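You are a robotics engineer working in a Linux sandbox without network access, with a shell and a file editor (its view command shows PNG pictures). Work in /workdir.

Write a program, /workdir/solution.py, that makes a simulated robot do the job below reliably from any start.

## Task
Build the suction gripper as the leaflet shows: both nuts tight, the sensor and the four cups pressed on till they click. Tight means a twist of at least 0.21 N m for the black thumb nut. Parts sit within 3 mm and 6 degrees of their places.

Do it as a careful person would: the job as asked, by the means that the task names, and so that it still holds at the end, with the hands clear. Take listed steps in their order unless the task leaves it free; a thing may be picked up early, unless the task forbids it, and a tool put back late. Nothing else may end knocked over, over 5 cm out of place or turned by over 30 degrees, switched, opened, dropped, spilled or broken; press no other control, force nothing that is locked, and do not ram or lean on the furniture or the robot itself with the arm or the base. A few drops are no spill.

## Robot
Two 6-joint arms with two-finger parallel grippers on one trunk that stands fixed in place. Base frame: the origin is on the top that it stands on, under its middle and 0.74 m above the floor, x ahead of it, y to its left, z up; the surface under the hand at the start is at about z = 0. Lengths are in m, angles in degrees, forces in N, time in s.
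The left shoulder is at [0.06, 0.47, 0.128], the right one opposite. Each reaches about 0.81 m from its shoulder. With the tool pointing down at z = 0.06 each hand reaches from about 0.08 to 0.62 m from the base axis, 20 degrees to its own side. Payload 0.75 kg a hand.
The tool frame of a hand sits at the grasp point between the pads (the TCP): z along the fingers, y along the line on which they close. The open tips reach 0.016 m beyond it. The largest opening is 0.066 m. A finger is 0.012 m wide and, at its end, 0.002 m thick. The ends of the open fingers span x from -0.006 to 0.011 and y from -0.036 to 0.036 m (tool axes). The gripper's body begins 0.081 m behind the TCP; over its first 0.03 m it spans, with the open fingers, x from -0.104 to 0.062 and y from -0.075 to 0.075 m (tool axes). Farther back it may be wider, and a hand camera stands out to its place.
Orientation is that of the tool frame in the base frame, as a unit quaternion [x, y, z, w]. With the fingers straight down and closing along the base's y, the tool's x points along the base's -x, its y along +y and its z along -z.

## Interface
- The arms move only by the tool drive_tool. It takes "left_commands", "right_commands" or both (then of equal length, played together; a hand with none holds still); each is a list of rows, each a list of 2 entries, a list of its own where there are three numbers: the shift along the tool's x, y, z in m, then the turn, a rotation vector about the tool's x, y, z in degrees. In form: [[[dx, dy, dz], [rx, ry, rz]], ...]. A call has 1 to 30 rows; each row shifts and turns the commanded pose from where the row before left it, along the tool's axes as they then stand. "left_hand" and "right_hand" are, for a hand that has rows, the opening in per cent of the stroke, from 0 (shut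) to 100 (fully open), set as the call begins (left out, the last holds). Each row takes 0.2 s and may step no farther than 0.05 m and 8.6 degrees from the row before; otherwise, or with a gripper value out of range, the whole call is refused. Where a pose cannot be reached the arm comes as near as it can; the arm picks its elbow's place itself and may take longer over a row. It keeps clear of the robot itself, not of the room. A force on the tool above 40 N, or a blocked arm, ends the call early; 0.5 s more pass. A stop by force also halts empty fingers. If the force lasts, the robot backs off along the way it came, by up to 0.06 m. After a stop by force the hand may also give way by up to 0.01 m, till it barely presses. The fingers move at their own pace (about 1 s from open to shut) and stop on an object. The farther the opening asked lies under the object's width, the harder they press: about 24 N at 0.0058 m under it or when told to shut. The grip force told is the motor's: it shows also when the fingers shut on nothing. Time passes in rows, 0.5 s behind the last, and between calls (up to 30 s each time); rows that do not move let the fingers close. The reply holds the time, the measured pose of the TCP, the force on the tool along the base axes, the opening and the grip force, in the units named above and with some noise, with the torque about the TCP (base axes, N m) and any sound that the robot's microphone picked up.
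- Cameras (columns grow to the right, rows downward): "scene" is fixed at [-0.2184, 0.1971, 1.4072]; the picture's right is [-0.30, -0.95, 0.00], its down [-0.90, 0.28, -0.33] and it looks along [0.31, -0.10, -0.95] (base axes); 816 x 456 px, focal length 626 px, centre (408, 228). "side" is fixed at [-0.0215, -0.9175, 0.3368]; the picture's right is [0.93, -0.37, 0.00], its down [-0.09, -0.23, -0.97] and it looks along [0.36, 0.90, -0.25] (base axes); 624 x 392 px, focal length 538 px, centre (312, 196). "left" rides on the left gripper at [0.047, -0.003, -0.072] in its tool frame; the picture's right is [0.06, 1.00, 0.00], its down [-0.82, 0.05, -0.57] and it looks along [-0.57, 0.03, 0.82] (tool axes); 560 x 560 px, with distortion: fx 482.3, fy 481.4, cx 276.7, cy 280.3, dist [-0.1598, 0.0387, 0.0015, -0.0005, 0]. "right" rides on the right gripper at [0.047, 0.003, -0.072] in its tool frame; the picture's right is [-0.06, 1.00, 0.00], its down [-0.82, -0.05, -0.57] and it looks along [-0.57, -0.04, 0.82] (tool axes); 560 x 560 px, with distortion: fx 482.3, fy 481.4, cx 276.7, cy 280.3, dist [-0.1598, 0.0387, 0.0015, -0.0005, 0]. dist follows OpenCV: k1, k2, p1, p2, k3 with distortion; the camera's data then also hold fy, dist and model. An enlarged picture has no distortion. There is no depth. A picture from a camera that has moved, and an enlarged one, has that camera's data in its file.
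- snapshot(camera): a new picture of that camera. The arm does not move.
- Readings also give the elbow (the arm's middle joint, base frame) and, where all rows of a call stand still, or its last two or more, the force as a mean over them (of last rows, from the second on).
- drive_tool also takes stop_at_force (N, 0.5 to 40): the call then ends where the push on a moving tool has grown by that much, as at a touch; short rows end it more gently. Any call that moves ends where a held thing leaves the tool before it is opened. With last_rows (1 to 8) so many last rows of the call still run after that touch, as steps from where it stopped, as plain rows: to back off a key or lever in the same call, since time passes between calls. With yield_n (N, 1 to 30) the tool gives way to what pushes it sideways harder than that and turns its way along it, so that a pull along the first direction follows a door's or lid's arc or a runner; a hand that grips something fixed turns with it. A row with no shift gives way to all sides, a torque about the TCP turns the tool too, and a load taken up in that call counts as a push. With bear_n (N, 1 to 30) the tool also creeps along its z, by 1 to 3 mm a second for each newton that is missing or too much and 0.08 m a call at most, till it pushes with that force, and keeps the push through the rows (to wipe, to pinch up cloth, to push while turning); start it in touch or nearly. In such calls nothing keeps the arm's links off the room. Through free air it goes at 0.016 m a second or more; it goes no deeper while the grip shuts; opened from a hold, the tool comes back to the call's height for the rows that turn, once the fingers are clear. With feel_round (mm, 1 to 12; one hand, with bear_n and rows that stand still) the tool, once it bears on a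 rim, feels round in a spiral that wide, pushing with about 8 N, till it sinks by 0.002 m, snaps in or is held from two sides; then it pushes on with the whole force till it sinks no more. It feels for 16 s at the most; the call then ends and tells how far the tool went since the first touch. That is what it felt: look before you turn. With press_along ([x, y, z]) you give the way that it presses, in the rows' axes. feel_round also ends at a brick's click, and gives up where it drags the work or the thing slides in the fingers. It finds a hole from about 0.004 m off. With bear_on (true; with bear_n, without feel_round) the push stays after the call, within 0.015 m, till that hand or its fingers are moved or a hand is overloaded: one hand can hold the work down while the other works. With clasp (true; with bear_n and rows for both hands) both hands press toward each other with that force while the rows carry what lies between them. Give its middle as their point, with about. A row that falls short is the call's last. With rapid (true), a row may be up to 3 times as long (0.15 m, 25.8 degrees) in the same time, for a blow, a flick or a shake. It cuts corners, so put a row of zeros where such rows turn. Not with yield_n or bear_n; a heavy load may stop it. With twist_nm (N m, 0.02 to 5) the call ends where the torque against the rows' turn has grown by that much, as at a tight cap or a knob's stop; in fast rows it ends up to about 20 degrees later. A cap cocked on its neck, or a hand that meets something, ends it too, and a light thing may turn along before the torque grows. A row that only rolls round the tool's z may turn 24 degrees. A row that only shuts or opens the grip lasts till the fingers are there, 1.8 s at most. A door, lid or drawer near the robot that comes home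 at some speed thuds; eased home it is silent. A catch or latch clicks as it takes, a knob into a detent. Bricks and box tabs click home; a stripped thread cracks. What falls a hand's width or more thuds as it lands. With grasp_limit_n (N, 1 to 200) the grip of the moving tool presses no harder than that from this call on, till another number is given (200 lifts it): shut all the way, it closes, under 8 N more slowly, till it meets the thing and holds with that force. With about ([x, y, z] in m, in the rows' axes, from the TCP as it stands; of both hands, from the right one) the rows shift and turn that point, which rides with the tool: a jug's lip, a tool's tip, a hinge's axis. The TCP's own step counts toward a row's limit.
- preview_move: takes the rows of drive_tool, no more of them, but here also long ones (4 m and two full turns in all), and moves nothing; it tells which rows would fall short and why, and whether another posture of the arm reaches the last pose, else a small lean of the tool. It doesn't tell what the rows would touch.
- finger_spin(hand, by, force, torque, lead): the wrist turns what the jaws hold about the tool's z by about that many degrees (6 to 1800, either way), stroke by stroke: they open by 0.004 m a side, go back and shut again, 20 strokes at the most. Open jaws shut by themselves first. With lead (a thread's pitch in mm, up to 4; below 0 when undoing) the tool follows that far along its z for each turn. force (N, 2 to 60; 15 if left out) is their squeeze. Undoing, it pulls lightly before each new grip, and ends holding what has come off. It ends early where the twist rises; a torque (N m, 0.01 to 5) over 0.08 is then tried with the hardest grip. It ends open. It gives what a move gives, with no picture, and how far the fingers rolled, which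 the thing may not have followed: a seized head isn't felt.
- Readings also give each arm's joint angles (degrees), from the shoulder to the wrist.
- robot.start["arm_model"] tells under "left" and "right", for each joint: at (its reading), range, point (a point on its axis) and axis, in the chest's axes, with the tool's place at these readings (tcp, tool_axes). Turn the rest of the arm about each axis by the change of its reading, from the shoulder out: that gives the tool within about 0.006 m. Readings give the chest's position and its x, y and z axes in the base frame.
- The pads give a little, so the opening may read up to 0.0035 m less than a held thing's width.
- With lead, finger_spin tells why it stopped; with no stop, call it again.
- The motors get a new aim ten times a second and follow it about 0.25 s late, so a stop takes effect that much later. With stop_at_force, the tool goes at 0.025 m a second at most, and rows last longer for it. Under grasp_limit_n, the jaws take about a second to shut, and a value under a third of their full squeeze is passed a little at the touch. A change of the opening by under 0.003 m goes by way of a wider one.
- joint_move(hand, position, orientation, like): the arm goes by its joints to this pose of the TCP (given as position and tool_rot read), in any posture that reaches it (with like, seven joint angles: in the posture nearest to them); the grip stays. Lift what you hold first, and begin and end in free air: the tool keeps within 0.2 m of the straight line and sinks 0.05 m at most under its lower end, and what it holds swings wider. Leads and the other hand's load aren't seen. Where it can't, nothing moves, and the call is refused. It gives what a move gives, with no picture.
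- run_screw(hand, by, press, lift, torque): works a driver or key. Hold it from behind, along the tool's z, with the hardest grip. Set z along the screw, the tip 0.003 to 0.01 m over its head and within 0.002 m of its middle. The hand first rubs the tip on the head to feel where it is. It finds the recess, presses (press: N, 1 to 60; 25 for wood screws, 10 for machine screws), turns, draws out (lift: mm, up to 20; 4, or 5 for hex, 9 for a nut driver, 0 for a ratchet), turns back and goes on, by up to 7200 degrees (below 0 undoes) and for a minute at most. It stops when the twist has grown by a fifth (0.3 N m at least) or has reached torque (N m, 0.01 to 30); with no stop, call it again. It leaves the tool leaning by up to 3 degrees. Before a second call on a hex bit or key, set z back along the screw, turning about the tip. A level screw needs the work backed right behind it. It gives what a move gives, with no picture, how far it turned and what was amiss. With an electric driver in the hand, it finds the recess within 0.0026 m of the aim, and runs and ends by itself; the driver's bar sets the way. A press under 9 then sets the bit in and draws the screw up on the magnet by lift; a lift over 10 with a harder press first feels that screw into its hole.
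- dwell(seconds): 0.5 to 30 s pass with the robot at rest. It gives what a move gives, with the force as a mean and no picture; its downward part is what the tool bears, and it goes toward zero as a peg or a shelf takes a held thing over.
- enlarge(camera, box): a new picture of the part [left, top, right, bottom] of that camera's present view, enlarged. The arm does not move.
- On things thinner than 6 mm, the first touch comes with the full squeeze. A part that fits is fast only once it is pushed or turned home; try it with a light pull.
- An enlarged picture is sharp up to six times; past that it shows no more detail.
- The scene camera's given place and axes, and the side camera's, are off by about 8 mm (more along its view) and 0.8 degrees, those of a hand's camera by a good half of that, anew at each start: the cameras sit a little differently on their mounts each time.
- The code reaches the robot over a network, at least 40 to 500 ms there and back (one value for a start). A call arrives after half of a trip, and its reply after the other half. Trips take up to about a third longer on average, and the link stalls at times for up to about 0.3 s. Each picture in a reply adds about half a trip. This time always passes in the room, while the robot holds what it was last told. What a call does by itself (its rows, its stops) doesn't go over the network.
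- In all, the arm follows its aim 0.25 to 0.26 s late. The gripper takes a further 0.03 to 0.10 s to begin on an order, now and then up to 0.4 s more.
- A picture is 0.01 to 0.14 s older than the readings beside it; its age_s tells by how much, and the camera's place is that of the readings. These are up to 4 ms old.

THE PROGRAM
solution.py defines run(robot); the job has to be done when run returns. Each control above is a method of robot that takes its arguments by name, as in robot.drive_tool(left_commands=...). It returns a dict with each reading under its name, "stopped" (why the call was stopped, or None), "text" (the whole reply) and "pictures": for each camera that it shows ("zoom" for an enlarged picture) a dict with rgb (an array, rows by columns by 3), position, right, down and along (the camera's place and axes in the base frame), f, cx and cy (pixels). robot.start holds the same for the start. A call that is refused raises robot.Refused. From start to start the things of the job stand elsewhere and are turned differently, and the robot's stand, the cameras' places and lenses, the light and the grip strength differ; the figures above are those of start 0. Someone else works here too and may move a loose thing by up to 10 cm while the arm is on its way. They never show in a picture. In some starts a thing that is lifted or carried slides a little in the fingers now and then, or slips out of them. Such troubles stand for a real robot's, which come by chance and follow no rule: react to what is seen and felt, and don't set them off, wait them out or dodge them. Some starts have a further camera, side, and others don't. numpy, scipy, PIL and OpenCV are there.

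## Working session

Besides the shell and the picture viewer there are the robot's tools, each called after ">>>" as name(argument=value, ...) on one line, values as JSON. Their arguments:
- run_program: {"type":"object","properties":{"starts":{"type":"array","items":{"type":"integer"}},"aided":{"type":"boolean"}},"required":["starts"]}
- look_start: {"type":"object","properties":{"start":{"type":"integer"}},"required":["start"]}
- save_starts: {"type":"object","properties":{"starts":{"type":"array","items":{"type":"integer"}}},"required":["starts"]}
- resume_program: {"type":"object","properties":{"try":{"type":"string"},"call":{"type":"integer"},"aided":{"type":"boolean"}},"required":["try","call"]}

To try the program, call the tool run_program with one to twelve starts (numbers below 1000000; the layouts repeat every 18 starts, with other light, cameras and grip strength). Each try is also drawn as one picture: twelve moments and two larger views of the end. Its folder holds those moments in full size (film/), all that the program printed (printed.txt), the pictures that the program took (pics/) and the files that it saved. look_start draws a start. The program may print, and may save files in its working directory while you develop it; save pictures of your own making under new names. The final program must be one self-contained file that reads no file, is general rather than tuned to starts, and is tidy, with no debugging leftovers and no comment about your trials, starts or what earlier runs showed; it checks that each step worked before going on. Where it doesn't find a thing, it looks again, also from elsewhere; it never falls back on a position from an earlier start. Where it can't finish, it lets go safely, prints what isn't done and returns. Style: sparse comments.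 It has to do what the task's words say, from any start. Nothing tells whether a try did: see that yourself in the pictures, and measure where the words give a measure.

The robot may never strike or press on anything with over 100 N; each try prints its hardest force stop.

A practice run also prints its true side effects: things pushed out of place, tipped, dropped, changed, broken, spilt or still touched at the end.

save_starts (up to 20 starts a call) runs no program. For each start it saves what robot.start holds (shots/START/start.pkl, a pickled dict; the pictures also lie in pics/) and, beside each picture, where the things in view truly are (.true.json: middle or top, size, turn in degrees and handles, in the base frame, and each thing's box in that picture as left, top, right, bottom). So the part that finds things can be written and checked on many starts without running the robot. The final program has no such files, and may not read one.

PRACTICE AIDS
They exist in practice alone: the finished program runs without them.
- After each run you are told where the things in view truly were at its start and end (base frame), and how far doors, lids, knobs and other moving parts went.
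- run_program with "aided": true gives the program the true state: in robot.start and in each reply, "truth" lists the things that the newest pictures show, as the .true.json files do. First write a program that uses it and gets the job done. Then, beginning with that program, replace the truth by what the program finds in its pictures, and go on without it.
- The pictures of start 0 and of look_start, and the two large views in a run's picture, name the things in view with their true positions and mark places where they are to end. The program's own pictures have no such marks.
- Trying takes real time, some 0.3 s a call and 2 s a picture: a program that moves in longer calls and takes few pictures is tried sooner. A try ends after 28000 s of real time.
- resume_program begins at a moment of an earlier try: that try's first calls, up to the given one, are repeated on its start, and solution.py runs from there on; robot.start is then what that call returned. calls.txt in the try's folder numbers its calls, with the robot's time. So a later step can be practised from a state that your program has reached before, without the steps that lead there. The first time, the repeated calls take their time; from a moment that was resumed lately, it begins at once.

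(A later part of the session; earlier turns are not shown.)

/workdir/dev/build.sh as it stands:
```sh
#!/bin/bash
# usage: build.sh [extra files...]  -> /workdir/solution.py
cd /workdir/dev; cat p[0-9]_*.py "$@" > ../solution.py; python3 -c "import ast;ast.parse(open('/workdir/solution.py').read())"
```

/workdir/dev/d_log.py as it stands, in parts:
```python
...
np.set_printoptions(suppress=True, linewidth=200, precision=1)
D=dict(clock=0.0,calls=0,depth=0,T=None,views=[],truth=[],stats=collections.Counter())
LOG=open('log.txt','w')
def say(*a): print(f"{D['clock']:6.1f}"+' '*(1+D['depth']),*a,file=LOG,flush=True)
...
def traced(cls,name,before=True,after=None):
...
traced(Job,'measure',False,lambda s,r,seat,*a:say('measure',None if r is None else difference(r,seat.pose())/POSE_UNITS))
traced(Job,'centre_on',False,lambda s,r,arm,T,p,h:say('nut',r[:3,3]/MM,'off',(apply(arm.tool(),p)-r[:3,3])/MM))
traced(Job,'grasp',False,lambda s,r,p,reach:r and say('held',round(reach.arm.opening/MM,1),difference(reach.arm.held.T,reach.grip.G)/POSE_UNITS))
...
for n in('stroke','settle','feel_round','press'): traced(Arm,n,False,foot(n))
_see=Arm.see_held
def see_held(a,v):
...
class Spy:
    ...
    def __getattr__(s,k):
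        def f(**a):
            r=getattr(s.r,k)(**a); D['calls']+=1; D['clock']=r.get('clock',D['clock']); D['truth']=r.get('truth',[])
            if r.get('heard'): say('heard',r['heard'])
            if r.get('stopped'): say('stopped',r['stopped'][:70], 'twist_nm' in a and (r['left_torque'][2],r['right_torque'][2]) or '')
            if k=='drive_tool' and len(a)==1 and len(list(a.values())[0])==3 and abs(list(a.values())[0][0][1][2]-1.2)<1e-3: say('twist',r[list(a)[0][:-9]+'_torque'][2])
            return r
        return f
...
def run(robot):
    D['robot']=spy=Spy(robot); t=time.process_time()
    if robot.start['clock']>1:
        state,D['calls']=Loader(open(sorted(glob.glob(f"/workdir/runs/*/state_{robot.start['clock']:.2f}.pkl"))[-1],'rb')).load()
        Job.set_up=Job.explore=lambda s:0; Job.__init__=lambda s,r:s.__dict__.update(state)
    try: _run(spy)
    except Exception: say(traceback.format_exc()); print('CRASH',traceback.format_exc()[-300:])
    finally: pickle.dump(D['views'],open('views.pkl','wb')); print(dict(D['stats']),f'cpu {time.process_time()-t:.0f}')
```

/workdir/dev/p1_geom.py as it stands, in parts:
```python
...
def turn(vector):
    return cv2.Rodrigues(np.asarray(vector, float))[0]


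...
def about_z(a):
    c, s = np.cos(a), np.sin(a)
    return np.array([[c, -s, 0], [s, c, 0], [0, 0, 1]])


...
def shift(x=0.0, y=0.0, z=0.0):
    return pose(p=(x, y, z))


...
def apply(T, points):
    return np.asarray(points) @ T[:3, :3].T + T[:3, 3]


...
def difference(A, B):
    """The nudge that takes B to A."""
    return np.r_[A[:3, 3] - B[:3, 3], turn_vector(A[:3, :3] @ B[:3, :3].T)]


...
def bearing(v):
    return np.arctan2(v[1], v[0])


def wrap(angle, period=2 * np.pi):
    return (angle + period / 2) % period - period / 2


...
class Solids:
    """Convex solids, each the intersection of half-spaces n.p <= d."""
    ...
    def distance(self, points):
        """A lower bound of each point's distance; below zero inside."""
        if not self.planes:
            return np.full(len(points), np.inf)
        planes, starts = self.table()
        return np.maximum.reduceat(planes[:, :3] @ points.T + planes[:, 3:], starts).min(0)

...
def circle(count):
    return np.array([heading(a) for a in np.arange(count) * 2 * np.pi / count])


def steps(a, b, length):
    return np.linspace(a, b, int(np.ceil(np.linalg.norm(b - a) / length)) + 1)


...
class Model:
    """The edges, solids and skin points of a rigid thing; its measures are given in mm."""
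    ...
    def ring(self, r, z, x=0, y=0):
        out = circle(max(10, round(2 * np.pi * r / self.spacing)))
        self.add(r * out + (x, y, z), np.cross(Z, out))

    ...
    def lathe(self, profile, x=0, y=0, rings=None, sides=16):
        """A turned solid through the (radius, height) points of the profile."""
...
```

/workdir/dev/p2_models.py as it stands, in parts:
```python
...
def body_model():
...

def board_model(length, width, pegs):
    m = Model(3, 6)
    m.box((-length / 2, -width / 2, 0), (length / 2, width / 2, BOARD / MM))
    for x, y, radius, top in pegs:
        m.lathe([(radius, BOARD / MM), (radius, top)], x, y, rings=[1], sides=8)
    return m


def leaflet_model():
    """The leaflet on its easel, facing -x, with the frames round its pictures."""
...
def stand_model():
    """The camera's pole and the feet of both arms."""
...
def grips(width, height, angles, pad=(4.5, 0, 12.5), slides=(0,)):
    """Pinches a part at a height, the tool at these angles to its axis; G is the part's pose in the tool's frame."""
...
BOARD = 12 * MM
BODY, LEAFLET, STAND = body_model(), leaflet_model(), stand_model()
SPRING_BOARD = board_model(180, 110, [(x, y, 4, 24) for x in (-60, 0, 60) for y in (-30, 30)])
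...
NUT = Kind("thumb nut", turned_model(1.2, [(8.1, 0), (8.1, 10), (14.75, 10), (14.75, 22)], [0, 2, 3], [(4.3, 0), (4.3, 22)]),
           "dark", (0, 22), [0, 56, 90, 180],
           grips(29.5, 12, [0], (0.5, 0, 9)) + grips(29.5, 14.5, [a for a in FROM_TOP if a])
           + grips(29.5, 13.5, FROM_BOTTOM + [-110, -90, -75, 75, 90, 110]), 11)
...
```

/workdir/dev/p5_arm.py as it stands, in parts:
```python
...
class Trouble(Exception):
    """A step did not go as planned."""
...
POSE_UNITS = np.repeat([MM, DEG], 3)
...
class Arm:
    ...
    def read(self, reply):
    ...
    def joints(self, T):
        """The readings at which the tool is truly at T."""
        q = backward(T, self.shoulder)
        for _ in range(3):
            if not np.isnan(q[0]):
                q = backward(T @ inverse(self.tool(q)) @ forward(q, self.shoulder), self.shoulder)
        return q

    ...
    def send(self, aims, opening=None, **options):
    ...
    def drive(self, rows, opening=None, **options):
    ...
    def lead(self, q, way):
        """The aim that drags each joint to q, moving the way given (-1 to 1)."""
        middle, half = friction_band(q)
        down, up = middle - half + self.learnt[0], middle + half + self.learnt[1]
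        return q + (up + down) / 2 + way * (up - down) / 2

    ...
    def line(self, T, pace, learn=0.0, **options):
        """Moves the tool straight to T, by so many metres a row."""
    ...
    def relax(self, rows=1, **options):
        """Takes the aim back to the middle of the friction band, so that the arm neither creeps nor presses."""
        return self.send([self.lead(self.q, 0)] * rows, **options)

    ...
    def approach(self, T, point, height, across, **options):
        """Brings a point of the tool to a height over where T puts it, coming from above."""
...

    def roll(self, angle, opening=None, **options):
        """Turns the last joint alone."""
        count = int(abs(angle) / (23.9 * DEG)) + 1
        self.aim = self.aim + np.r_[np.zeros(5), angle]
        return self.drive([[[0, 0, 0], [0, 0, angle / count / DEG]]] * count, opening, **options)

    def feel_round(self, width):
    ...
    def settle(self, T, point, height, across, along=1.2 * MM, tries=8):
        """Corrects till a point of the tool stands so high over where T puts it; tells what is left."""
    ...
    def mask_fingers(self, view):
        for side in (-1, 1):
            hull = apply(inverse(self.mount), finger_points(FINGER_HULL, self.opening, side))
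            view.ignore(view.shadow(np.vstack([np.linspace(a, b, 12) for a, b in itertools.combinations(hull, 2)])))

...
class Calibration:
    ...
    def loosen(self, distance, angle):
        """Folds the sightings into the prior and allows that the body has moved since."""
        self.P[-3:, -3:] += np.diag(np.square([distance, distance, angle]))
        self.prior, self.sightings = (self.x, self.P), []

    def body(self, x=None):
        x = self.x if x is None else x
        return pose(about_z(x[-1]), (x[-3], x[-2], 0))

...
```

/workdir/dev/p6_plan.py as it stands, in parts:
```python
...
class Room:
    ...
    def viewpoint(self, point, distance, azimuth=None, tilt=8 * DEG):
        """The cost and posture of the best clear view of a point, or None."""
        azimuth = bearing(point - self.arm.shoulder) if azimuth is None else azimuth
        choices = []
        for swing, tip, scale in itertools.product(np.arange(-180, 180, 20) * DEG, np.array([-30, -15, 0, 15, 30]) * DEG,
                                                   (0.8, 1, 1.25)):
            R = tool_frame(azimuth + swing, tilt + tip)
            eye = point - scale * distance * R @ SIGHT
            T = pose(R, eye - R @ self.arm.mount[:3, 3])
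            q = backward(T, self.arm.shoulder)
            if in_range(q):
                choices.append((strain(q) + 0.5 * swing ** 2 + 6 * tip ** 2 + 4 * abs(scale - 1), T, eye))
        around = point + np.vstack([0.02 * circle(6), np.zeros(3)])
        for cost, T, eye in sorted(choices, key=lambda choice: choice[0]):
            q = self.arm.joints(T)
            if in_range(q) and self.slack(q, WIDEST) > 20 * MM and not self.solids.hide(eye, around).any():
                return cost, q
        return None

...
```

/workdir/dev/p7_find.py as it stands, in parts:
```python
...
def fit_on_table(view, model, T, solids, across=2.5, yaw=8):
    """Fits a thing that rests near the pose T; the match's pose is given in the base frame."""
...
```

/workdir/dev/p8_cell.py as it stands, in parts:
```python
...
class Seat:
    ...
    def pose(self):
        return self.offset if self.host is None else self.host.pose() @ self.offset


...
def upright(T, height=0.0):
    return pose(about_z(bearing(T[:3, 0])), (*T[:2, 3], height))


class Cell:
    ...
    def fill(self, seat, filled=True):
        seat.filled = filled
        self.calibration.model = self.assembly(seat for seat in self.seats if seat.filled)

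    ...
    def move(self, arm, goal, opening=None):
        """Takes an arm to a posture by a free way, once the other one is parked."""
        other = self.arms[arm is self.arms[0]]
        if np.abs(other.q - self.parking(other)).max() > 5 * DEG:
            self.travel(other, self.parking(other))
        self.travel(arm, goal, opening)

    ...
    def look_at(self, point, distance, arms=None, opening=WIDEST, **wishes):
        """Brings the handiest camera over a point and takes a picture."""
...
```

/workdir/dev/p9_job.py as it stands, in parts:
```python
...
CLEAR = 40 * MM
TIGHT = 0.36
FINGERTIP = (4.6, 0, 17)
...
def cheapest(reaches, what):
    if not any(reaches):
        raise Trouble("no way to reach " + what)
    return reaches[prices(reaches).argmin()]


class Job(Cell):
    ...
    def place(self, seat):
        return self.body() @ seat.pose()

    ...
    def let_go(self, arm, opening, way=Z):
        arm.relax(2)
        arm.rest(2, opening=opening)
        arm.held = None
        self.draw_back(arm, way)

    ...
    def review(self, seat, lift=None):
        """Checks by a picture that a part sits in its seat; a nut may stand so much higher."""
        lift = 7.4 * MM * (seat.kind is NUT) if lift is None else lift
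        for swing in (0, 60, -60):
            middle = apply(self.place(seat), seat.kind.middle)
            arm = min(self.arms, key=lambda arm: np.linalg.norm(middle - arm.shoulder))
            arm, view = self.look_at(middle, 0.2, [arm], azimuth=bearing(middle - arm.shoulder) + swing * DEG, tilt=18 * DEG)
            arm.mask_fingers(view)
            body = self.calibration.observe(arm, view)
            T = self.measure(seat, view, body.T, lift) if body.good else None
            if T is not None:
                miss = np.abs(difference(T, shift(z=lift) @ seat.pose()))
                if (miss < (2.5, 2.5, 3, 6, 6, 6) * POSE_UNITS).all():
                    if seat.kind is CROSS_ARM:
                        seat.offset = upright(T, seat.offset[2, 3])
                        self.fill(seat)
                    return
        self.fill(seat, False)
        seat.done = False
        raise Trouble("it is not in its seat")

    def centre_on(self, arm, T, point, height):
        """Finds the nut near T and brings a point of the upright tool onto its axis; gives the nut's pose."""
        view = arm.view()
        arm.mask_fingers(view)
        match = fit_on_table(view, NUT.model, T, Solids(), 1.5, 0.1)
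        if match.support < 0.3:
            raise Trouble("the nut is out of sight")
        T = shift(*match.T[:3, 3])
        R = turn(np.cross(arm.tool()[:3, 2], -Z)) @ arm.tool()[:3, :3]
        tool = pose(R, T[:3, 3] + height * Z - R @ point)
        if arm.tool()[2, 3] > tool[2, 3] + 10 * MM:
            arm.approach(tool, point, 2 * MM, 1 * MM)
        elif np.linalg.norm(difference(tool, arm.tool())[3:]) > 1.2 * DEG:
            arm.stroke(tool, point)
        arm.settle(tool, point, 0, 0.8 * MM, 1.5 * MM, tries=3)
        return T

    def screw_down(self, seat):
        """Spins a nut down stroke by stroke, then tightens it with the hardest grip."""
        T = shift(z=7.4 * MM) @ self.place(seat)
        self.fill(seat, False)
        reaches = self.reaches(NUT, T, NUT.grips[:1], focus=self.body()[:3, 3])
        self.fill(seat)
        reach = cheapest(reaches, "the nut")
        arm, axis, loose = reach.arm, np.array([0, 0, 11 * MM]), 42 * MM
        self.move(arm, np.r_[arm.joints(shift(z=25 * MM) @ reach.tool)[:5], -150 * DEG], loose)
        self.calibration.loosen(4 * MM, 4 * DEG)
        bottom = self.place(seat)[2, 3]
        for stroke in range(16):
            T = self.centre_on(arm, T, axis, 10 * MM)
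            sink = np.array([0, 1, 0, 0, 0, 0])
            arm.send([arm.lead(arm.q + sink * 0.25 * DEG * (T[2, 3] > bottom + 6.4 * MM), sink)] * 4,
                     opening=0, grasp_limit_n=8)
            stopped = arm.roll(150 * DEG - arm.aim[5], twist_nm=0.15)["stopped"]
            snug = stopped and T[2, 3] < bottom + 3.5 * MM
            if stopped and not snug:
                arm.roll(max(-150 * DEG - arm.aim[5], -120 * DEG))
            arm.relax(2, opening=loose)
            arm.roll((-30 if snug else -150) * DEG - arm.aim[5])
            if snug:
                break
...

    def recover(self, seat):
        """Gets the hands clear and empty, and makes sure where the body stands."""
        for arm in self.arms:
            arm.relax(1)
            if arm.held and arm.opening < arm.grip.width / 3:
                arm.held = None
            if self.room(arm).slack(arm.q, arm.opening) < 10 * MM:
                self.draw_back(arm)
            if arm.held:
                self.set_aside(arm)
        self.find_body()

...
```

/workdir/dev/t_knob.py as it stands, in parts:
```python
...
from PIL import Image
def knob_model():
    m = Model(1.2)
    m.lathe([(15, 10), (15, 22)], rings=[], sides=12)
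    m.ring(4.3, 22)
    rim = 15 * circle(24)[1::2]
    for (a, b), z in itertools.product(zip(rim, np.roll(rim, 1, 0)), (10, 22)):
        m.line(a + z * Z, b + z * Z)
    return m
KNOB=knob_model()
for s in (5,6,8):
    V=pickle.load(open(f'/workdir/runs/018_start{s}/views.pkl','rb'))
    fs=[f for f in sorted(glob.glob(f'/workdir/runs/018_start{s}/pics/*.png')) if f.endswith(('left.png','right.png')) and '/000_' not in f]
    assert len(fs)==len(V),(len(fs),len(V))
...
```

```bash
cd /workdir/dev; python3 - <<'E'
import re
def sub(f,a,b):
    s=open(f).read(); assert s.count(a)==1,(f,a,s.count(a)); open(f,'w').write(s.replace(a,b))
sub('p2_models.py','''def board_model(''','''def knob_model():
    """The thumb nut's head with its twelve flats, of which two face x and two face y."""
    m = Model(1.2)
    m.lathe([(15, 10), (15, 22)], rings=[], sides=12)
    m.ring(4.3, 22)
    rim = 15 * circle(24)[1::2]
    for (a, b), z in itertools.product(zip(rim, np.roll(rim, 1, 0)), (10, 22)):
        m.line(a + z * Z, b + z * Z)
    return m


def board_model(''')
sub('p2_models.py','BODY, LEAFLET, STAND = body_model(), leaflet_model(), stand_model()','BODY, KNOB, LEAFLET, STAND = body_model(), knob_model(), leaflet_model(), stand_model()')
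sub('p5_arm.py','''    def roll(self, angle, opening=None, **options):
        """Turns the last joint alone."""
        count = int(abs(angle) / (23.9 * DEG)) + 1
        self.aim = self.aim + np.r_[np.zeros(5), angle]
        return self.drive([[[0, 0, 0], [0, 0, angle / count / DEG]]] * count, opening, **options)
''','''    def roll(self, angle, pace=23.9 * DEG, **options):
        """Turns the last joint alone, by so much a row."""
        count = int(abs(angle) / pace) + 1
        self.aim = self.aim + np.r_[np.zeros(5), angle]
        return self.drive([[[0, 0, 0], [0, 0, angle / count / DEG]]] * count, **options)
''')
s=open('p9_job.py').read()
a=s.index('    def centre_on('); b=s.index('    def recover(')
s=s[:a]+'''    def centre_on(self, arm, T, point, height):
        """Finds the nut near T, squares the fingers to its flats and brings a point of the tool onto its axis."""
        view = arm.view()
        arm.mask_fingers(view)
        for across in (1.5, 7):
            match = max((fit_on_table(view, KNOB, pose(about_z(a * DEG), T[:3, 3]), Solids(), across, 6) for a in (0, 15)),
                        key=lambda match: match.score)
            if match.support > 0.35:
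                break
        else:
            raise Trouble("the nut is out of sight")
        T, now = upright(match.T, match.T[2, 3]), arm.tool()
        twist = wrap(bearing(now[:3, 0]) - bearing(T[:3, 0]), 30 * DEG)
        if abs(twist) > 1.5 * DEG:
            arm.roll(twist + 30 * DEG * (arm.aim[5] + twist < JOINT_LOW[5] + 2 * DEG))
        R = turn(np.cross(arm.tool()[:3, 2], -Z)) @ arm.tool()[:3, :3]
        tool = pose(R, T[:3, 3] + height * Z - R @ point)
        gap = np.abs(difference(tool, arm.tool()))
        if gap[2] > 10 * MM:
            arm.approach(tool, point, 2 * MM, 1 * MM)
        elif (gap > np.repeat([2, 1.2], 3) * POSE_UNITS).any():
            arm.stroke(tool, point, learn=0.5)
        arm.settle(tool, point, 0, 0.8 * MM, 1.5 * MM, tries=5)
        return T

    def spin(self, arm, pace):
        """Turns the pinched nut on by one stroke; tells whether it resists."""
        for _ in range(3):
            angle = min(100 * DEG, 162 * DEG - arm.aim[5])
            if arm.roll(angle, pace, twist_nm=0.15)["stopped"] or arm.opening < 26 * MM:
                return True
        return False

    def screw_down(self, seat):
        """Spins a nut down stroke by stroke, then tightens it with the hardest grip."""
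        T = shift(z=7.4 * MM) @ self.place(seat)
        self.fill(seat, False)
        reaches = self.reaches(NUT, T, NUT.grips[:1], focus=self.body()[:3, 3])
        self.fill(seat)
        reach = cheapest(reaches, "the nut")
        arm, loose = reach.arm, 42 * MM
        self.move(arm, np.r_[arm.joints(shift(z=25 * MM) @ reach.tool)[:5], -150 * DEG], loose)
        self.calibration.loosen(4 * MM, 4 * DEG)
        bottom = self.place(seat)[2, 3]
        for stroke in range(16):
            T = self.centre_on(arm, T, 11 * MM * Z, 10 * MM)
            rest, sink = T[2, 3] - bottom, np.array([0, 1, 0, 0, 0, 0])
            arm.send([arm.lead(arm.q + sink * 0.25 * DEG * (rest > 6.9 * MM), sink)] * 4, opening=0, grasp_limit_n=10)
            start = arm.aim[5]
            resists = self.spin(arm, (23.9 if rest > 2.5 * MM else 7) * DEG)
            snug = resists and rest < 3.5 * MM
            if resists and not snug:
                arm.roll(max(start - arm.aim[5], -120 * DEG))
            arm.relax(2, opening=loose)
            arm.roll(-150 * DEG + wrap(arm.aim[5], 30 * DEG) - arm.aim[5])
            if snug:
                break
        else:
            raise Trouble("the nut does not run down")
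        self.centre_on(arm, T, np.array([3, 0, 11]) * MM, 10 * MM)
        arm.relax(3, opening=0, grasp_limit_n=200)
        twists = [0, 0]
        while min(twists[-2:]) < TIGHT and len(twists) < 45 and arm.opening > 25 * MM:
            arm.roll(1.2 * DEG * (twists[-1] < TIGHT + 0.03), 0.7 * DEG)
            twists.append(abs(arm.twist))
        self.let_go(arm, loose)
        if min(twists[-2:]) < TIGHT:
            raise Trouble("the nut is not tight")
        self.review(seat, 0)
        self.review(min(self.steps[0], key=lambda arm_seat: abs(arm_seat.offset[0, 3] - seat.offset[0, 3])))

'''+s[b:]
s=s.replace('TIGHT = 0.36','TIGHT = 0.33')
s=s.replace('''            middle = apply(self.place(seat), seat.kind.middle)
            arm = min(self.arms, key=lambda arm: np.linalg.norm(middle - arm.shoulder))
            arm, view = self.look_at(middle, 0.2, [arm], azimuth=bearing(middle - arm.shoulder) + swing * DEG, tilt=18 * DEG)
''','''            top = apply(self.place(seat), (seat.kind.height + 14 * MM) * Z)
            arm = min(self.arms, key=lambda arm: np.linalg.norm(top - arm.shoulder))
            arm, view = self.look_at(top, 0.17, [arm], azimuth=bearing(top - arm.shoulder) + swing * DEG, tilt=18 * DEG)
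''')
open('p9_job.py','w').write(s)
sub('p6_plan.py','''        around = point + np.vstack([0.02 * circle(6), np.zeros(3)])
''','''        around = point + np.vstack([0.02 * circle(6), np.zeros(3)])
        around = around[self.solids.distance(around) > 3 * MM]
''')
sub('d_log.py','''            if k=='drive_tool' and len(a)==1 and len(list(a.values())[0])==3 and abs(list(a.values())[0][0][1][2]-1.2)<1e-3: say('twist',r[list(a)[0][:-9]+'_torque'][2])
''','''            if k!='snapshot': D['replies'].append((D['calls'],k,{x:(len(y) if 'commands' in x else y) for x,y in a.items()},{x:y for x,y in r.items() if x not in('text','pictures','truth')}))
''')
sub('d_log.py',"views=[],","views=[],replies=[],")
sub('d_log.py',"finally: pickle.dump(D['views'],open('views.pkl','wb'));","finally: pickle.dump(D['views'],open('views.pkl','wb')); pickle.dump(D['replies'],open('replies.pkl','wb'));")
sub('d_log.py',"_see=Arm.see_held","""traced(Arm,'roll',False,lambda a,r,ang,pace=1,**k:(k or pace<0.02) and say('roll',round(ang/DEG),'twist',a.twist,'open',round(a.opening/MM,1),a.tool()[:3,3]/MM))
_see=Arm.see_held""")
sub('d_log.py',"'off',(apply(arm.tool(),p)-r[:3,3])/MM))","'off',(apply(arm.tool(),p)-r[:3,3])/MM,[(t['centre'],t['yaw']) for t in D['seen'] if 'body' in t['name']]))")
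sub('d_log.py',"D['truth']=r.get('truth',[])","D['truth']=r.get('truth',[]); D['seen']=D['truth'] or D.get('seen',[])")
E
grep -n "call 1[0-9][0-9]" ../runs/018_start*/log.txt; sed -n 124,128p ../runs/018_start5/calls.txt; ./build.sh d_log.py
```

```text
../runs/018_start5/log.txt:66: 276.4  ===== seat:thumb nut[-70.   0.] call 126
../runs/018_start6/log.txt:65: 277.3  ===== seat:thumb nut[-70.   0.] call 121
../runs/018_start8/log.txt:65: 295.7  ===== seat:thumb nut[-70.   0.] call 127
124 274.4 s drive_tool
125 274.5 s snapshot
126 276.4 s dwell
127 281.8 s drive_tool
128 281.9 s snapshot
```

>>> run_program(starts=[5,6,8,9,11,12], aided=true)

```text
start 5: the program ran to its end; ended at 1342 s after 846 calls; force stops 0; side effects: none; picture: runs/021_start5/film.png
truly, at the start (base frame, m): gripper body middle [0.275, 0.075, 0.044], turned -90.0 degrees; blue cross arm middle [0.059, 0.196, 0.028], turned 85.0 degrees; blue cross arm middle [0.389, 0.103, 0.028], turned 170.0 degrees; stem spring middle [0.382, 0.281, 0.014], turned -135.0 degrees; stem spring middle [0.295, 0.48, 0.014], turned 30.0 degrees; stem spring middle [0.309, 0.321, 0.014], turned -83.0 degrees; stem spring middle [0.472, 0.335, 0.014], turned -11.0 degrees; black thumb nut middle [0.351, 0.36, 0.023], turned -176.0 degrees; black thumb nut middle [0.177, 0.36, 0.011], turned 58.0 degrees; green suction cup middle [0.302, -0.239, 0.019], turned 154.0 degrees; green suction cup middle [0.161, -0.02, 0.019], turned 129.0 degrees; green suction cup middle [0.158, -0.184, 0.031], turned 126.0 degrees; green suction cup middle [0.227, -0.295, 0.019], turned -164.0 degrees; sheet sensor middle [0.238, -0.179, 0.046], turned -113.0 degrees; cup board middle [0.242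, -0.163, 0.013], turned -81.0 degrees; spring board middle [0.309, 0.407, 0.012], turned -89.0 degrees
truly, at the end (base frame, m): gripper body middle [0.283, 0.034, 0.044], turned -74.0 degrees; blue cross arm middle [0.264, 0.101, 0.088], turned 106.0 degrees; blue cross arm middle [0.303, -0.033, 0.088], turned -75.0 degrees; stem spring middle [0.237, -0.05, 0.09], turned -36.0 degrees; stem spring middle [0.295, 0.48, 0.014], turned 30.0 degrees; stem spring middle [0.368, -0.016, 0.09], turned 99.0 degrees; stem spring middle [0.198, 0.082, 0.09], turned -15.0 degrees; black thumb nut middle [0.302, -0.033, 0.087], turned -151.0 degrees; black thumb nut middle [0.264, 0.101, 0.087], turned 12.0 degrees; green suction cup middle [0.302, -0.239, 0.019], turned 154.0 degrees; green suction cup middle [0.161, -0.02, 0.019], turned 129.0 degrees; green suction cup middle [0.158, -0.184, 0.031], turned 126.0 degrees; green suction cup middle [0.227, -0.295, 0.019], turned -164.0 degrees; sheet sensor middle [0.283, 0.034, 0.096], turned 2.0 degrees; spring board middle [0.309, 0.407, 0.012], turned -89.0 degrees; cup board middle [0.242, -0.163, 0.013], turned -81.0 degrees
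Stopped: spring: the left arm did not arrive
The left hand is not parked: the left arm did not arrive
Not done: 2 x spring, 4 x cup
{'found13': 1, 'the nut is out of sight': 1, 'it has shifted in the fingers': 1, 'feel thumb nut': 1, 'feel sensor': 1, 'feel spring': 5, 'the left arm did not arrive': 9} cpu 166

start 6: the program ran to its end; ended at 913 s after 518 calls; force stops 0; side effects: none; picture: runs/021_start6/film.png
truly, at the start (base frame, m): gripper body middle [0.257, 0.071, 0.044], turned -87.0 degrees; blue cross arm middle [0.317, 0.251, 0.028], turned -86.0 degrees; blue cross arm middle [0.322, 0.317, 0.028], turned -86.0 degrees; stem spring middle [0.434, 0.272, 0.014], turned -102.0 degrees; stem spring middle [0.279, 0.199, 0.014], turned 165.0 degrees; stem spring middle [0.494, 0.398, 0.014], turned -138.0 degrees; stem spring middle [0.394, 0.071, 0.014], turned 100.0 degrees; black thumb nut middle [0.192, 0.323, 0.011], turned 83.0 degrees; black thumb nut middle [0.168, 0.253, 0.011], turned 51.0 degrees; green suction cup middle [0.186, -0.123, 0.019], turned -85.0 degrees; green suction cup middle [0.395, -0.017, 0.019], turned -82.0 degrees; green suction cup middle [0.394, -0.137, 0.031], turned -17.0 degrees; green suction cup middle [0.164, -0.252, 0.019], turned -51.0 degrees; sheet sensor middle [0.264, -0.176, 0.046], turned 113.0 degrees; cup board middle [0.29, -0.192, 0.013], turned -95.0 degrees; leaflet middle [0.564, 0.075, 0.133], turned -90.0 degrees
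truly, at the end (base frame, m): gripper body middle [0.254, 0.208, 0.044], turned 118.0 degrees; blue cross arm middle [0.221, 0.27, 0.087], turned -62.0 degrees; blue cross arm middle [0.286, 0.147, 0.088], turned 117.0 degrees; stem spring middle [0.434, 0.272, 0.014], turned -102.0 degrees; stem spring middle [0.494, 0.398, 0.014], turned -138.0 degrees; stem spring middle [0.394, 0.071, 0.014], turned 100.0 degrees; black thumb nut middle [0.286, 0.146, 0.087], turned -158.0 degrees; black thumb nut middle [0.221, 0.27, 0.087], turned -32.0 degrees; green suction cup middle [0.186, -0.123, 0.019], turned -85.0 degrees; green suction cup middle [0.395, -0.017, 0.019], turned -82.0 degrees; green suction cup middle [0.394, -0.137, 0.031], turned -17.0 degrees; green suction cup middle [0.164, -0.252, 0.019], turned -51.0 degrees; sheet sensor middle [0.264, -0.176, 0.046], turned 113.0 degrees; spring board middle [0.325, 0.41, 0.012], turned -90.0 degrees; cup board middle [0.29, -0.192, 0.013], turned -95.0 degrees
Stopped: thumb nut: no way to reach the nut
Not done: 1 x thumb nut, 1 x sensor, 4 x spring, 4 x cup
{'found13': 1, 'feel thumb nut': 1, 'the nut is out of sight': 1, 'no way to reach the nut': 7} cpu 134

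start 8: the program ran to its end; ended at 1637 s after 821 calls; force stops 0; side effects: sg spring2 is still touched; picture: runs/021_start8/film.png
truly, at the start (base frame, m): gripper body middle [0.263, -0.091, 0.044], turned -1.0 degrees; blue cross arm middle [0.333, 0.154, 0.028], turned 93.0 degrees; blue cross arm middle [0.146, 0.122, 0.028], turned 166.0 degrees; stem spring middle [0.438, 0.347, 0.014], turned -97.0 degrees; stem spring middle [0.455, 0.403, 0.014], turned -29.0 degrees; black thumb nut middle [0.242, 0.429, 0.011], turned -23.0 degrees; black thumb nut middle [0.379, 0.216, 0.011], turned 27.0 degrees; green suction cup middle [0.341, 0.059, 0.019], turned -101.0 degrees; green suction cup middle [0.472, -0.314, 0.019], turned 48.0 degrees; green suction cup middle [0.421, 0.021, 0.019], turned 57.0 degrees; green suction cup middle [0.131, -0.313, 0.019], turned -79.0 degrees; sheet sensor middle [0.396, -0.368, 0.034], turned -69.0 degrees; spring board middle [0.325, 0.31, 0.012], turned -90.0 degrees; cup board middle [0.245, -0.292, 0.013], turned -64.0 degrees; leaflet middle [0.563, -0.027, 0.133], turned -90.0 degrees
truly, at the end (base frame, m): gripper body middle [0.262, -0.087, 0.044], turned -1.0 degrees; blue cross arm middle [0.192, -0.086, 0.088], turned -1.0 degrees; blue cross arm middle [0.332, -0.088, 0.087], turned 178.0 degrees; stem spring middle [0.335, -0.148, 0.119], turned -137.0 degrees; stem spring middle [0.365, -0.248, 0.007], turned 95.0 degrees; stem spring middle [0.345, -0.234, 0.099], turned 83.0 degrees; stem spring middle [0.19, -0.155, 0.09], turned 68.0 degrees; black thumb nut middle [0.332, -0.089, 0.087], turned 9.0 degrees; black thumb nut middle [0.192, -0.086, 0.087], turned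 133.0 degrees; green suction cup middle [0.341, 0.059, 0.019], turned -101.0 degrees; green suction cup middle [0.472, -0.314, 0.019], turned 48.0 degrees; green suction cup middle [0.421, 0.021, 0.019], turned 57.0 degrees; green suction cup middle [0.131, -0.313, 0.019], turned -79.0 degrees; sheet sensor middle [0.262, -0.087, 0.096], turned -105.0 degrees; cup board middle [0.245, -0.292, 0.013], turned -64.0 degrees; spring board middle [0.325, 0.31, 0.012], turned -90.0 degrees
Stopped: spring: no place to set it down
The right hand is not parked: no place to set it down
Not done: 3 x spring, 4 x cup
{'found13': 1, 'feel sensor': 1, 'it has shifted in the fingers': 2, 'it is not in its seat': 3, 'the body is not where it was': 1, 'no way to reach its seat': 1, 'no place to set it down': 2} cpu 284

start 9: the program ran to its end; ended at 2483 s after 1199 calls; force stops 0; side effects: none; picture: runs/021_start9/film.png
truly, at the start (base frame, m): gripper body middle [0.194, 0.01, 0.044], turned 149.0 degrees; blue cross arm middle [0.16, 0.153, 0.028], turned 90.0 degrees; blue cross arm middle [0.457, 0.377, 0.028], turned 165.0 degrees; stem spring middle [0.202, 0.393, 0.026], turned 136.0 degrees; stem spring middle [0.251, 0.209, 0.014], turned 153.0 degrees; stem spring middle [0.174, 0.209, 0.014], turned 104.0 degrees; stem spring middle [0.079, 0.34, 0.014], turned 96.0 degrees; black thumb nut middle [0.291, 0.438, 0.011], turned 171.0 degrees; black thumb nut middle [0.242, 0.261, 0.011], turned -157.0 degrees; green suction cup middle [0.101, -0.169, 0.019], turned -56.0 degrees; green suction cup middle [0.241, -0.244, 0.031], turned -8.0 degrees; green suction cup middle [0.328, -0.14, 0.019], turned -70.0 degrees; green suction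 cup middle [0.276, -0.33, 0.019], turned 116.0 degrees; sheet sensor middle [0.327, -0.195, 0.046], turned 96.0 degrees; leaflet middle [0.464, 0.025, 0.133], turned -90.0 degrees; spring board middle [0.225, 0.36, 0.012], turned -90.0 degrees
truly, at the end (base frame, m): gripper body middle [0.195, 0.014, 0.044], turned 152.0 degrees; blue cross arm middle [0.133, 0.045, 0.087], turned -28.0 degrees; blue cross arm middle [0.257, -0.019, 0.088], turned 153.0 degrees; stem spring middle [0.101, -0.015, 0.09], turned -174.0 degrees; stem spring middle [0.193, -0.09, 0.007], turned -17.0 degrees; stem spring middle [0.226, -0.08, 0.09], turned -140.0 degrees; stem spring middle [0.288, 0.041, 0.09], turned -154.0 degrees; black thumb nut middle [0.133, 0.046, 0.087], turned -88.0 degrees; black thumb nut middle [0.257, -0.019, 0.087], turned 40.0 degrees; green suction cup middle [0.101, -0.169, 0.019], turned -56.0 degrees; green suction cup middle [0.241, -0.244, 0.031], turned -8.0 degrees; green suction cup middle [0.328, -0.14, 0.019], turned -70.0 degrees; green suction cup middle [0.276, -0.33, 0.019], turned 116.0 degrees; sheet sensor middle [0.195, 0.014, 0.096], turned 21.0 degrees; spring board middle [0.225, 0.36, 0.012], turned -90.0 degrees; cup board middle [0.23, -0.22, 0.013], turned -90.0 degrees
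Stopped: spring: the left arm did not arrive
Not done: 1 x spring, 4 x cup
{'found13': 1, 'the nut is not tight': 2, 'it is not in its seat': 1, 'feel spring': 6, 'the left arm did not arrive': 5, 'the fingers did not close on i': 1, 'no free way for the left arm': 2} cpu 580

start 11: the program ran to its end; ended at 9239 s after 3722 calls; force stops 0; side effects: none; picture: runs/021_start11/film.png
truly, at the start (base frame, m): gripper body middle [0.215, -0.054, 0.044], turned -131.0 degrees; blue cross arm middle [0.399, 0.115, 0.028], turned -97.0 degrees; blue cross arm middle [0.361, 0.211, 0.028], turned -99.0 degrees; stem spring middle [0.29, 0.39, 0.014], turned -173.0 degrees; stem spring middle [0.503, 0.324, 0.014], turned 60.0 degrees; stem spring middle [0.473, 0.042, 0.014], turned -64.0 degrees; stem spring middle [0.329, 0.413, 0.014], turned -95.0 degrees; black thumb nut middle [0.515, 0.392, 0.011], turned 48.0 degrees; black thumb nut middle [0.222, 0.111, 0.011], turned -89.0 degrees; green suction cup middle [0.464, -0.055, 0.019], turned -44.0 degrees; green suction cup middle [0.476, -0.361, 0.019], turned 31.0 degrees; green suction cup middle [0.37, -0.377, 0.019], turned -34.0 degrees; green suction cup middle [0.392, 0.03, 0.019], turned 19.0 degrees; sheet sensor middle [0.311, -0.321, 0.046], turned -142.0 degrees; spring board middle [0.375, 0.31, 0.012], turned -90.0 degrees; cup board middle [0.391, -0.263, 0.013], turned -89.0 degrees
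truly, at the end (base frame, m): gripper body middle [0.221, -0.044, 0.044], turned -125.0 degrees; blue cross arm middle [0.262, 0.014, 0.088], turned -126.0 degrees; blue cross arm middle [0.181, -0.101, 0.088], turned 55.0 degrees; stem spring middle [0.238, -0.139, 0.09], turned 14.0 degrees; stem spring middle [0.126, -0.061, 0.09], turned -15.0 degrees; stem spring middle [0.351, -0.021, 0.007], turned 87.0 degrees; stem spring middle [0.326, -0.034, 0.09], turned -114.0 degrees; black thumb nut middle [0.181, -0.101, 0.087], turned -15.0 degrees; black thumb nut middle [0.262, 0.014, 0.087], turned 126.0 degrees; green suction cup middle [0.464, -0.055, 0.019], turned -44.0 degrees; green suction cup middle [0.476, -0.361, 0.019], turned 31.0 degrees; green suction cup middle [0.37, -0.377, 0.019], turned -34.0 degrees; green suction cup middle [0.392, 0.03, 0.019], turned 19.0 degrees; sheet sensor middle [0.221, -0.044, 0.096], turned 141.0 degrees; spring board middle [0.375, 0.31, 0.012], turned -90.0 degrees; cup board middle [0.391, -0.263, 0.013], turned -89.0 degrees
Stopped: spring: could not get hold of one
Not done: 2 x spring, 4 x cup
{'found13': 1, 'the nut is not tight': 1, 'it is not in its seat': 3, 'it has shifted in the fingers': 1, 'feel spring': 2, 'could not get hold of one': 6} cpu 1746

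start 12: the program ran to its end; ended at 1817 s after 941 calls; force stops 0; side effects: none; picture: runs/021_start12/film.png
truly, at the start (base frame, m): gripper body middle [0.159, -0.052, 0.044], turned -107.0 degrees; blue cross arm middle [0.253, 0.157, 0.028], turned -102.0 degrees; blue cross arm middle [0.318, -0.038, 0.028], turned 159.0 degrees; stem spring middle [0.323, 0.267, 0.026], turned 58.0 degrees; stem spring middle [0.385, 0.285, 0.014], turned -97.0 degrees; stem spring middle [0.153, 0.33, 0.014], turned 155.0 degrees; stem spring middle [0.212, 0.246, 0.014], turned -167.0 degrees; black thumb nut middle [0.409, 0.394, 0.011], turned 29.0 degrees; black thumb nut middle [0.11, 0.178, 0.011], turned -177.0 degrees; green suction cup middle [0.128, -0.235, 0.019], turned 88.0 degrees; green suction cup middle [0.162, -0.322, 0.019], turned 98.0 degrees; green suction cup middle [0.369, -0.253, 0.031], turned -60.0 degrees; green suction cup middle [0.199, -0.394, 0.019], turned 54.0 degrees; sheet sensor middle [0.213, -0.223, 0.046], turned 34.0 degrees; leaflet middle [0.514, -0.025, 0.133], turned -90.0 degrees; cup board middle [0.28, -0.27, 0.013], turned -90.0 degrees
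truly, at the end (base frame, m): gripper body middle [0.16, -0.054, 0.044], turned -110.0 degrees; blue cross arm middle [0.185, 0.012, 0.088], turned 71.0 degrees; blue cross arm middle [0.135, -0.119, 0.088], turned -110.0 degrees; stem spring middle [0.199, -0.142, 0.09], turned 105.0 degrees; stem spring middle [0.071, -0.096, 0.09], turned -28.0 degrees; stem spring middle [0.249, -0.01, 0.09], turned -112.0 degrees; stem spring middle [0.12, 0.034, 0.09], turned -118.0 degrees; black thumb nut middle [0.136, -0.12, 0.087], turned -112.0 degrees; black thumb nut middle [0.185, 0.012, 0.087], turned 110.0 degrees; green suction cup middle [0.249, -0.011, 0.124], turned -156.0 degrees; green suction cup middle [0.071, -0.097, 0.125], turned 44.0 degrees; green suction cup middle [0.121, 0.034, 0.125], turned -151.0 degrees; green suction cup middle [0.199, -0.142, 0.124], turned 140.0 degrees; sheet sensor middle [0.16, -0.054, 0.097], turned -65.0 degrees; spring board middle [0.275, 0.31, 0.012], turned -90.0 degrees; cup board middle [0.28, -0.27, 0.013], turned -90.0 degrees
Done.
{'found13': 1, 'feel sensor': 1, 'feel spring': 3, 'feel cup': 5} cpu 194
```

```bash
cd /workdir/runs; for s in 5 6; do echo "--- $s"; sed -n '/screw_down/,/===== seat:sensor/p' 021_start$s/log.txt | grep -v "plan\|in hand\|stroke\|settle\|inspect\|grasp\|fetch" | awk '/roll [01] /{printf "%s/%s ", $5,$7; next} /roll/{printf "[r%s %s/%s] ",$3,$5,$7; next} {print}' | cut -c1-330 | head -60; done
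```

```text
--- 5
 332.5  screw_down seat:thumb nut[-70.   0.]
 343.9   nut [269.5   1.2  84.3] off [-0.3 -0.1 10.4] [([0.275, 0.075, 0.044], -90.0)]
[r100 0.05/27.7] [r100 0.03/27.4] [r100 -0.01/27.4]  359.7   nut [269.8   0.4  83.7] off [ 0.  -0.   8.9] [([0.275, 0.074, 0.044], -90.0)]
[r100 0.05/27.7] [r100 0.03/27.4] [r100 0.04/27.4]  371.6   nut [270.1   0.2  82.6] off [0.7 0.  8.6] [([0.275, 0.074, 0.044], -90.0)]
[r100 0.07/27.4] [r100 0.04/27.4] [r100 0.04/27.4]  385.7   nut [271.1  -1.2  81.7] off [ 0.1 -0.3  9.8] [([0.275, 0.073, 0.044], -89.0)]
[r100 0.06/27.7] [r100 0.06/27.4] [r100 0.07/27.4]  399.0   nut [271.9  -1.5  80.8] off [-0.5 -0.6  9.9] [([0.275, 0.072, 0.044], -88.0)]
[r100 0.12/24.3]  410.1   nut [271.2   1.7  80.8] off [ 0.1 -0.1  9.1] [([0.275, 0.076, 0.044], -88.0)]
[r100 0.09/27.7] [r100 0.02/27.4] [r100 0.02/27.4]  422.2   nut [271.6   1.3  79.6] off [-0.3  0.4  9.3] [([0.275, 0.075, 0.044], -88.0)]
[r100 0.05/27.7] [r100 0.02/27.4] [r92 0.02/27.4]  434.2   nut [271.6   1.4  78.7] off [ 0.5 -0.4 10.5] [([0.275, 0.075, 0.044], -88.0)]
[r100 0.08/27.4] [r100 0.01/27.4] [r97 0.02/27.4]  449.5   nut [270.9   0.2  77.9] off [ 0.3  0.1 10.5] [([0.274, 0.074, 0.044], -88.0)]
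[r100 0.09/28.9] [r100 0.04/27.7]  462.9    stopped stopped in row 9 (left hand): the torque grew by the amount asked; the (-0.09, 0.01)
[r100 -0.09/23.9]  466.8    !! centre_on Trouble('the nut is out of sight') ['centre_on:1966']
 466.8  recover seat:thumb nut[-70.   0.]
 472.3   find_body
 478.0    observe M(0.08,1187,9,False)
 487.9    observe M(0.48,891,4,True)
 487.9  screw_down seat:thumb nut[-70.   0.]
 507.3   nut [295.9 -36.6  76.4] off [ 0.  -0.5 11.3] [([0.282, 0.034, 0.044], -73.0)]
 510.0    stopped stopped in row 4 (right hand): the torque grew by the amount asked; th (0.06, -0.07)
[r100 -0.07/27.7]  517.6   nut [295.5 -36.5  76.1] off [-0.6 -0.   8.7] [([0.282, 0.034, 0.044], -73.0)]
0.08/27.7 0.11/27.7 0.14/27.7 0.19/27.4 0.22/27.4 0.16/27.0 0.17/27.0 0.24/27.0 0.24/27.0 0.28/26.6 0.29/26.6 0.3/26.6 0.41/26.6 0.33/26.6  536.9   review seat:thumb nut[-70.   0.] 0
 541.8    observe M(0.51,853,0,True)
 541.8    measure [-0.3 -0.6 -0.4  0.   0.5 -0. ]
 541.8   review seat:cross arm[-71.  -0.]
 543.6    observe M(0.51,843,1,True)
 543.6    measure [ 0.1  0.7  0.5  0.1  0.5 -0.6]
 545.1  ===== seat:thumb nut[70.  0.] call 312
 581.7  recover seat:thumb nut[70.  0.]
 583.2   set_aside left
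 583.2    put <left grip -20 cost 0.1 tilt 19 at [ 72. 142.  25.] lean 0 way 1.0>
 600.7   find_body
 603.9    observe M(0.50,1002,2,True)
 628.3   held 28.9 [-0.2 -0.2 -0.1  1.8  1.  -0.2]
 628.3  fit left seat:thumb nut[70.  0.]
 631.5    observe M(0.50,516,1,True)
 636.4    observe M(0.43,365,4,True)
 652.2    observe M(0.45,369,4,True)
 670.7    stopped stopped in row 3 (left hand): it sank and bears again, or is held from 
 670.7   feel_round [-0.4  0.3 -3.2] lean 2.2 
 676.1  review seat:thumb nut[70.  0.]
 679.3   observe M(0.48,1122,7,True)
 679.3   measure [ 0.5 -1.1  7.6  1.  -0.1  0. ]
 679.3  screw_down seat:thumb nut[70.  0.]
 691.2   nut [256.1  98.5  84.1] off [ 0.7  0.3 11.4] [([0.282, 0.035, 0.044], -73.0)]
[r100 0.09/27.4] [r100 0.03/27.4] [r100 0.0/27.4]  705.0   nut [257.8  97.7  83.2] off [-0.1  0.5  9.7] [([0.283, 0.034, 0.044], -73.0)]
[r100 0.0/29.3] [r100 0.07/29.3] [r100 0.06/29.3]  719.4   nut [257.7  97.5  82.3] off [-0.3  0.6 10.3] [([0.283, 0.034, 0.044], -73.0)]
[r100 0.09/27.4] [r100 0.04/27.4] [r100 0.0/27.4]  732.0   nut [257.9  97.5  81.1] off [ 0.2 -0.5 10.6] [([0.283, 0.034, 0.044], -73.0)]
[r100 0.08/27.7] [r100 0.03/27.4] [r100 0.05/27.4]  745.8   nut [258.5  97.3  80.1] off [-0.4 -0.7 10.8] [([0.283, 0.033, 0.044], -73.0)]
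[r100 0.08/29.3] [r100 0.04/29.3] [r100 0.03/29.3]  758.8   nut [258.4  97.1  79.1] off [ 0.  -0.3 11.2] [([0.283, 0.033, 0.044], -73.0)]
[r100 0.12/27.4] [r100 0.08/27.4] [r100 0.03/27.4]  775.1   nut [258.8  96.4  78. ] off [-1.3 -0.5 11.5] [([0.284, 0.032, 0.044], -73.0)]
[r100 0.07/27.4] [r100 0.06/27.4] [r100 0.06/27.4]  797.1   nut [258.   96.5  77.1] off [ 0.3 -0.3 12.8] [([0.283, 0.033, 0.044], -73.0)]
[r100 0.07/27.7]  804.4    stopped stopped in row 8 (left hand): the torque grew by the amount asked; the (-0.07, -0.04)
[r100 -0.07/28.5]  813.4   nut [258.   96.6  76.7] off [-0.7 -0.2  9.4] [([0.283, 0.033, 0.044], -73.0)]
0.16/27.7 0.2/27.7 0.15/27.7 0.07/27.4 -0.01/27.0 0.08/27.0 0.12/27.0 0.22/27.0 0.27/26.6 0.31/26.6 0.33/26.6 0.34/26.6  831.4   review seat:thumb nut[70.  0.] 0
 836.6    observe M(0.49,1186,1,True)
 836.6    measure [ 0.3 -0.7 -0.3 -0.  -0.3 -0. ]
 836.6   review seat:cross arm[70.  0.]
 838.5    observe M(0.49,1083,2,True)
 838.5    measure [ 0.1 -1.2  0.5  2.3  0.2 -0.8]
 840.1  ===== seat:sensor[0. 0.] call 511
--- 6
 363.8  screw_down seat:thumb nut[-70.   0.]
 379.2   nut [261.5   3.7  83.4] off [ 0.5 -0.5  9.3] [([0.257, 0.071, 0.044], -87.0)]
[r100 0.09/27.3] [r100 0.02/27.3] [r100 0.06/27.3]  392.7   nut [262.5   1.5  82.6] off [-0.1  0.2  9.3] [([0.256, 0.069, 0.044], -87.0)]
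[r100 0.12/27.3] [r100 0.02/25.7]  405.0   nut [265.7  -1.6  82.6] off [0.1 0.  8.8] [([0.257, 0.066, 0.044], -85.0)]
[r100 0.07/27.5] [r100 0.02/27.3] [r97 0.06/27.5]  417.9   nut [266.7  -3.6  81.7] off [ 0.1 -0.5 10.6] [([0.258, 0.064, 0.044], -84.0)]
[r100 0.06/27.5] [r100 0.06/27.3] [r100 0.05/27.3]  435.5   nut [266.9  -3.5  80.4] off [-0.2  0.4  9.5] [([0.258, 0.064, 0.044], -84.0)]
[r100 0.01/29.3] [r100 0.04/29.3] [r100 0.06/29.3]  448.5   nut [267.   -3.6  79.5] off [-0.  -0.4 11.2] [([0.258, 0.064, 0.044], -84.0)]
[r100 0.06/27.5] [r100 0.03/27.3] [r100 0.03/27.5]  461.9   nut [267.6  -4.4  78.3] off [ 0.5  0.1 11.3] [([0.258, 0.063, 0.044], -84.0)]
[r100 0.07/27.5] [r100 0.06/27.3] [r100 0.05/27.3]  481.9   nut [268.1  -4.6  77.5] off [ 0.4 -0.  11. ] [([0.258, 0.063, 0.044], -83.0)]
[r100 0.09/27.9] [r100 0.03/27.3] [r100 0.03/27.3]  504.1   nut [268.   -4.7  76.4] off [-0.   0.6 10.1] [([0.258, 0.062, 0.044], -83.0)]
 510.4    stopped stopped in row 15 (left hand): the torque grew by the amount asked; th (-0.01, -0.02)
[r100 -0.01/27.3]  518.9   nut [268.2  -4.8  76.2] off [-0.   0.5 11.1] [([0.258, 0.062, 0.044], -83.0)]
0.17/29.0 0.18/29.0 0.19/29.0 0.2/29.0 0.24/29.0 0.25/29.0 0.25/29.0 0.29/29.0 0.3/29.0 0.3/29.0 0.27/29.0 0.27/29.0 0.34/29.0 0.3/29.0 0.3/29.0 0.31/28.8 0.26/28.8 0.24/28.8 0.14/28.8 0.18/28.6 0.21/28.6 0.18/28.6 0.2/28.4 0.14/28.4 0.21/28.2 0.13/27.9 0.13/27.7 0.01/27.5 0.09/27.3 0.09/27.1 0.14/27.1 0.21/27.1 0.27/26.8 0.34/2
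 565.1    observe M(0.38,492,10,True)
 565.1    measure [-0.2  0.2  1.  -0.2 -0.5  0. ]
 565.1   review seat:cross arm[-71.  -2.]
 572.6    observe M(0.48,1050,6,True)
 572.6    measure [ 0.9  0.9 -1.6  0.8 -0.   0.4]
 574.3  ===== seat:thumb nut[70.  0.] call 310
 618.5   held 28.8 [ 2.4  0.8  4.6 -2.   3.1 -1.1]
 618.5   put <left grip -20 cost 0.1 tilt 20 at [357. 246.  25.] lean 0 way 1.0>
 662.5   held 27.9 [ 1.2 -0.2  0.9  1.5  2.   0.1]
 662.5  fit left seat:thumb nut[70.  0.]
 667.1    observe M(0.59,587,7,True)
 672.9    observe M(0.49,416,2,True)
 687.9    observe M(0.49,412,1,True)
 714.6    stopped stopped in row 3 (left hand): it sank and bears again, or is held from 
 714.6   feel_round [-0.1  1.1 -2.7] lean 2.2 
 720.0  review seat:thumb nut[70.  0.]
 723.6   observe M(0.51,1038,6,True)
 723.6   measure [ 0.5  0.8  8.  -0.7 -0.1 -0. ]
 723.6  screw_down seat:thumb nut[70.  0.]
 735.5   nut [250.1 136.8  83.9] off [ 0.5 -0.2  9.4] [([0.255, 0.064, 0.044], -85.0)]
[r100 0.05/27.5] [r100 0.06/27.3] [r100 0.09/27.3]  748.2   nut [250.1 136.5  83. ] off [ 0.6  0.  10.3] [([0.255, 0.064, 0.044], -85.0)]
[r100 0.08/27.7] [r100 0.02/27.5] [r100 -0.01/27.5]  763.4   nut [250.5 136.9  82. ] off [ 0.7 -0.1 10.8] [([0.255, 0.064, 0.044], -85.0)]
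[r100 0.06/29.5] [r100 0.07/29.5] [r100 -0.01/29.5]  779.5   nut [250.7 136.4  81. ] off [-0.6  0.8  8.7] [([0.255, 0.064, 0.044], -85.0)]
[r100 0.08/27.3] [r100 0.06/27.3] [r100 0.09/27.3]  792.7   nut [250.7 136.6  79.9] off [-0.5  0.1 11. ] [([0.255, 0.064, 0.044], -85.0)]
[r100 0.09/27.9] [r100 0.07/27.9] [r100 0.01/27.9]  805.7   nut [250.7 136.8  78.8] off [ 0.3  0.3 10.6] [([0.255, 0.064, 0.044], -85.0)]
[r100 0.06/29.3] [r100 0.04/29.3] [r100 0.08/29.3]  820.8   nut [250.6 136.8  77.8] off [-0.2 -0.1 11.5] [([0.255, 0.064, 0.044], -85.0)]
[r100 0.03/27.3] [r100 0.06/27.3] [r100 0.02/27.3]  841.6   nut [250.5 136.4  76.7] off [ 0.6  0.  11. ] [([0.255, 0.064, 0.044], -85.0)]
[r100 0.25/27.5] [r100 0.16/26.4] [r100 0.04/0.0]  861.0    !! centre_on Trouble('the nut is out of sight') ['centre_on:1966']
 861.0  recover seat:thumb nut[70.  0.]
 866.2   find_body
 871.5    observe M(0.03,1043,3,False)
 884.4    observe M(0.49,899,11,True)
 884.4  screw_down seat:thumb nut[70.  0.]
 884.4   !! screw_down Trouble('no way to reach the nut') ['screw_down:1995', 'cheapest:1677']
 884.4  recover seat:thumb nut[70.  0.]
 887.2   find_body
 889.9    observe M(0.48,1017,1,True)
 889.9  screw_down seat:thumb nut[70.  0.]
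 889.9   !! screw_down Trouble('no way to reach the nut') ['screw_down:1995', 'cheapest:1677']
 889.9  recover seat:thumb nut[70.  0.]
 892.2   find_body
 893.5    observe M(0.48,987,1,True)
 893.5  screw_down seat:thumb nut[70.  0.]
 893.5   !! screw_down Trouble('no way to reach the nut') ['screw_down:1995', 'cheapest:1677']
 893.5  recover seat:thumb nut[70.  0.]
 895.9   find_body
 897.1    observe M(0.48,973,1,True)
```

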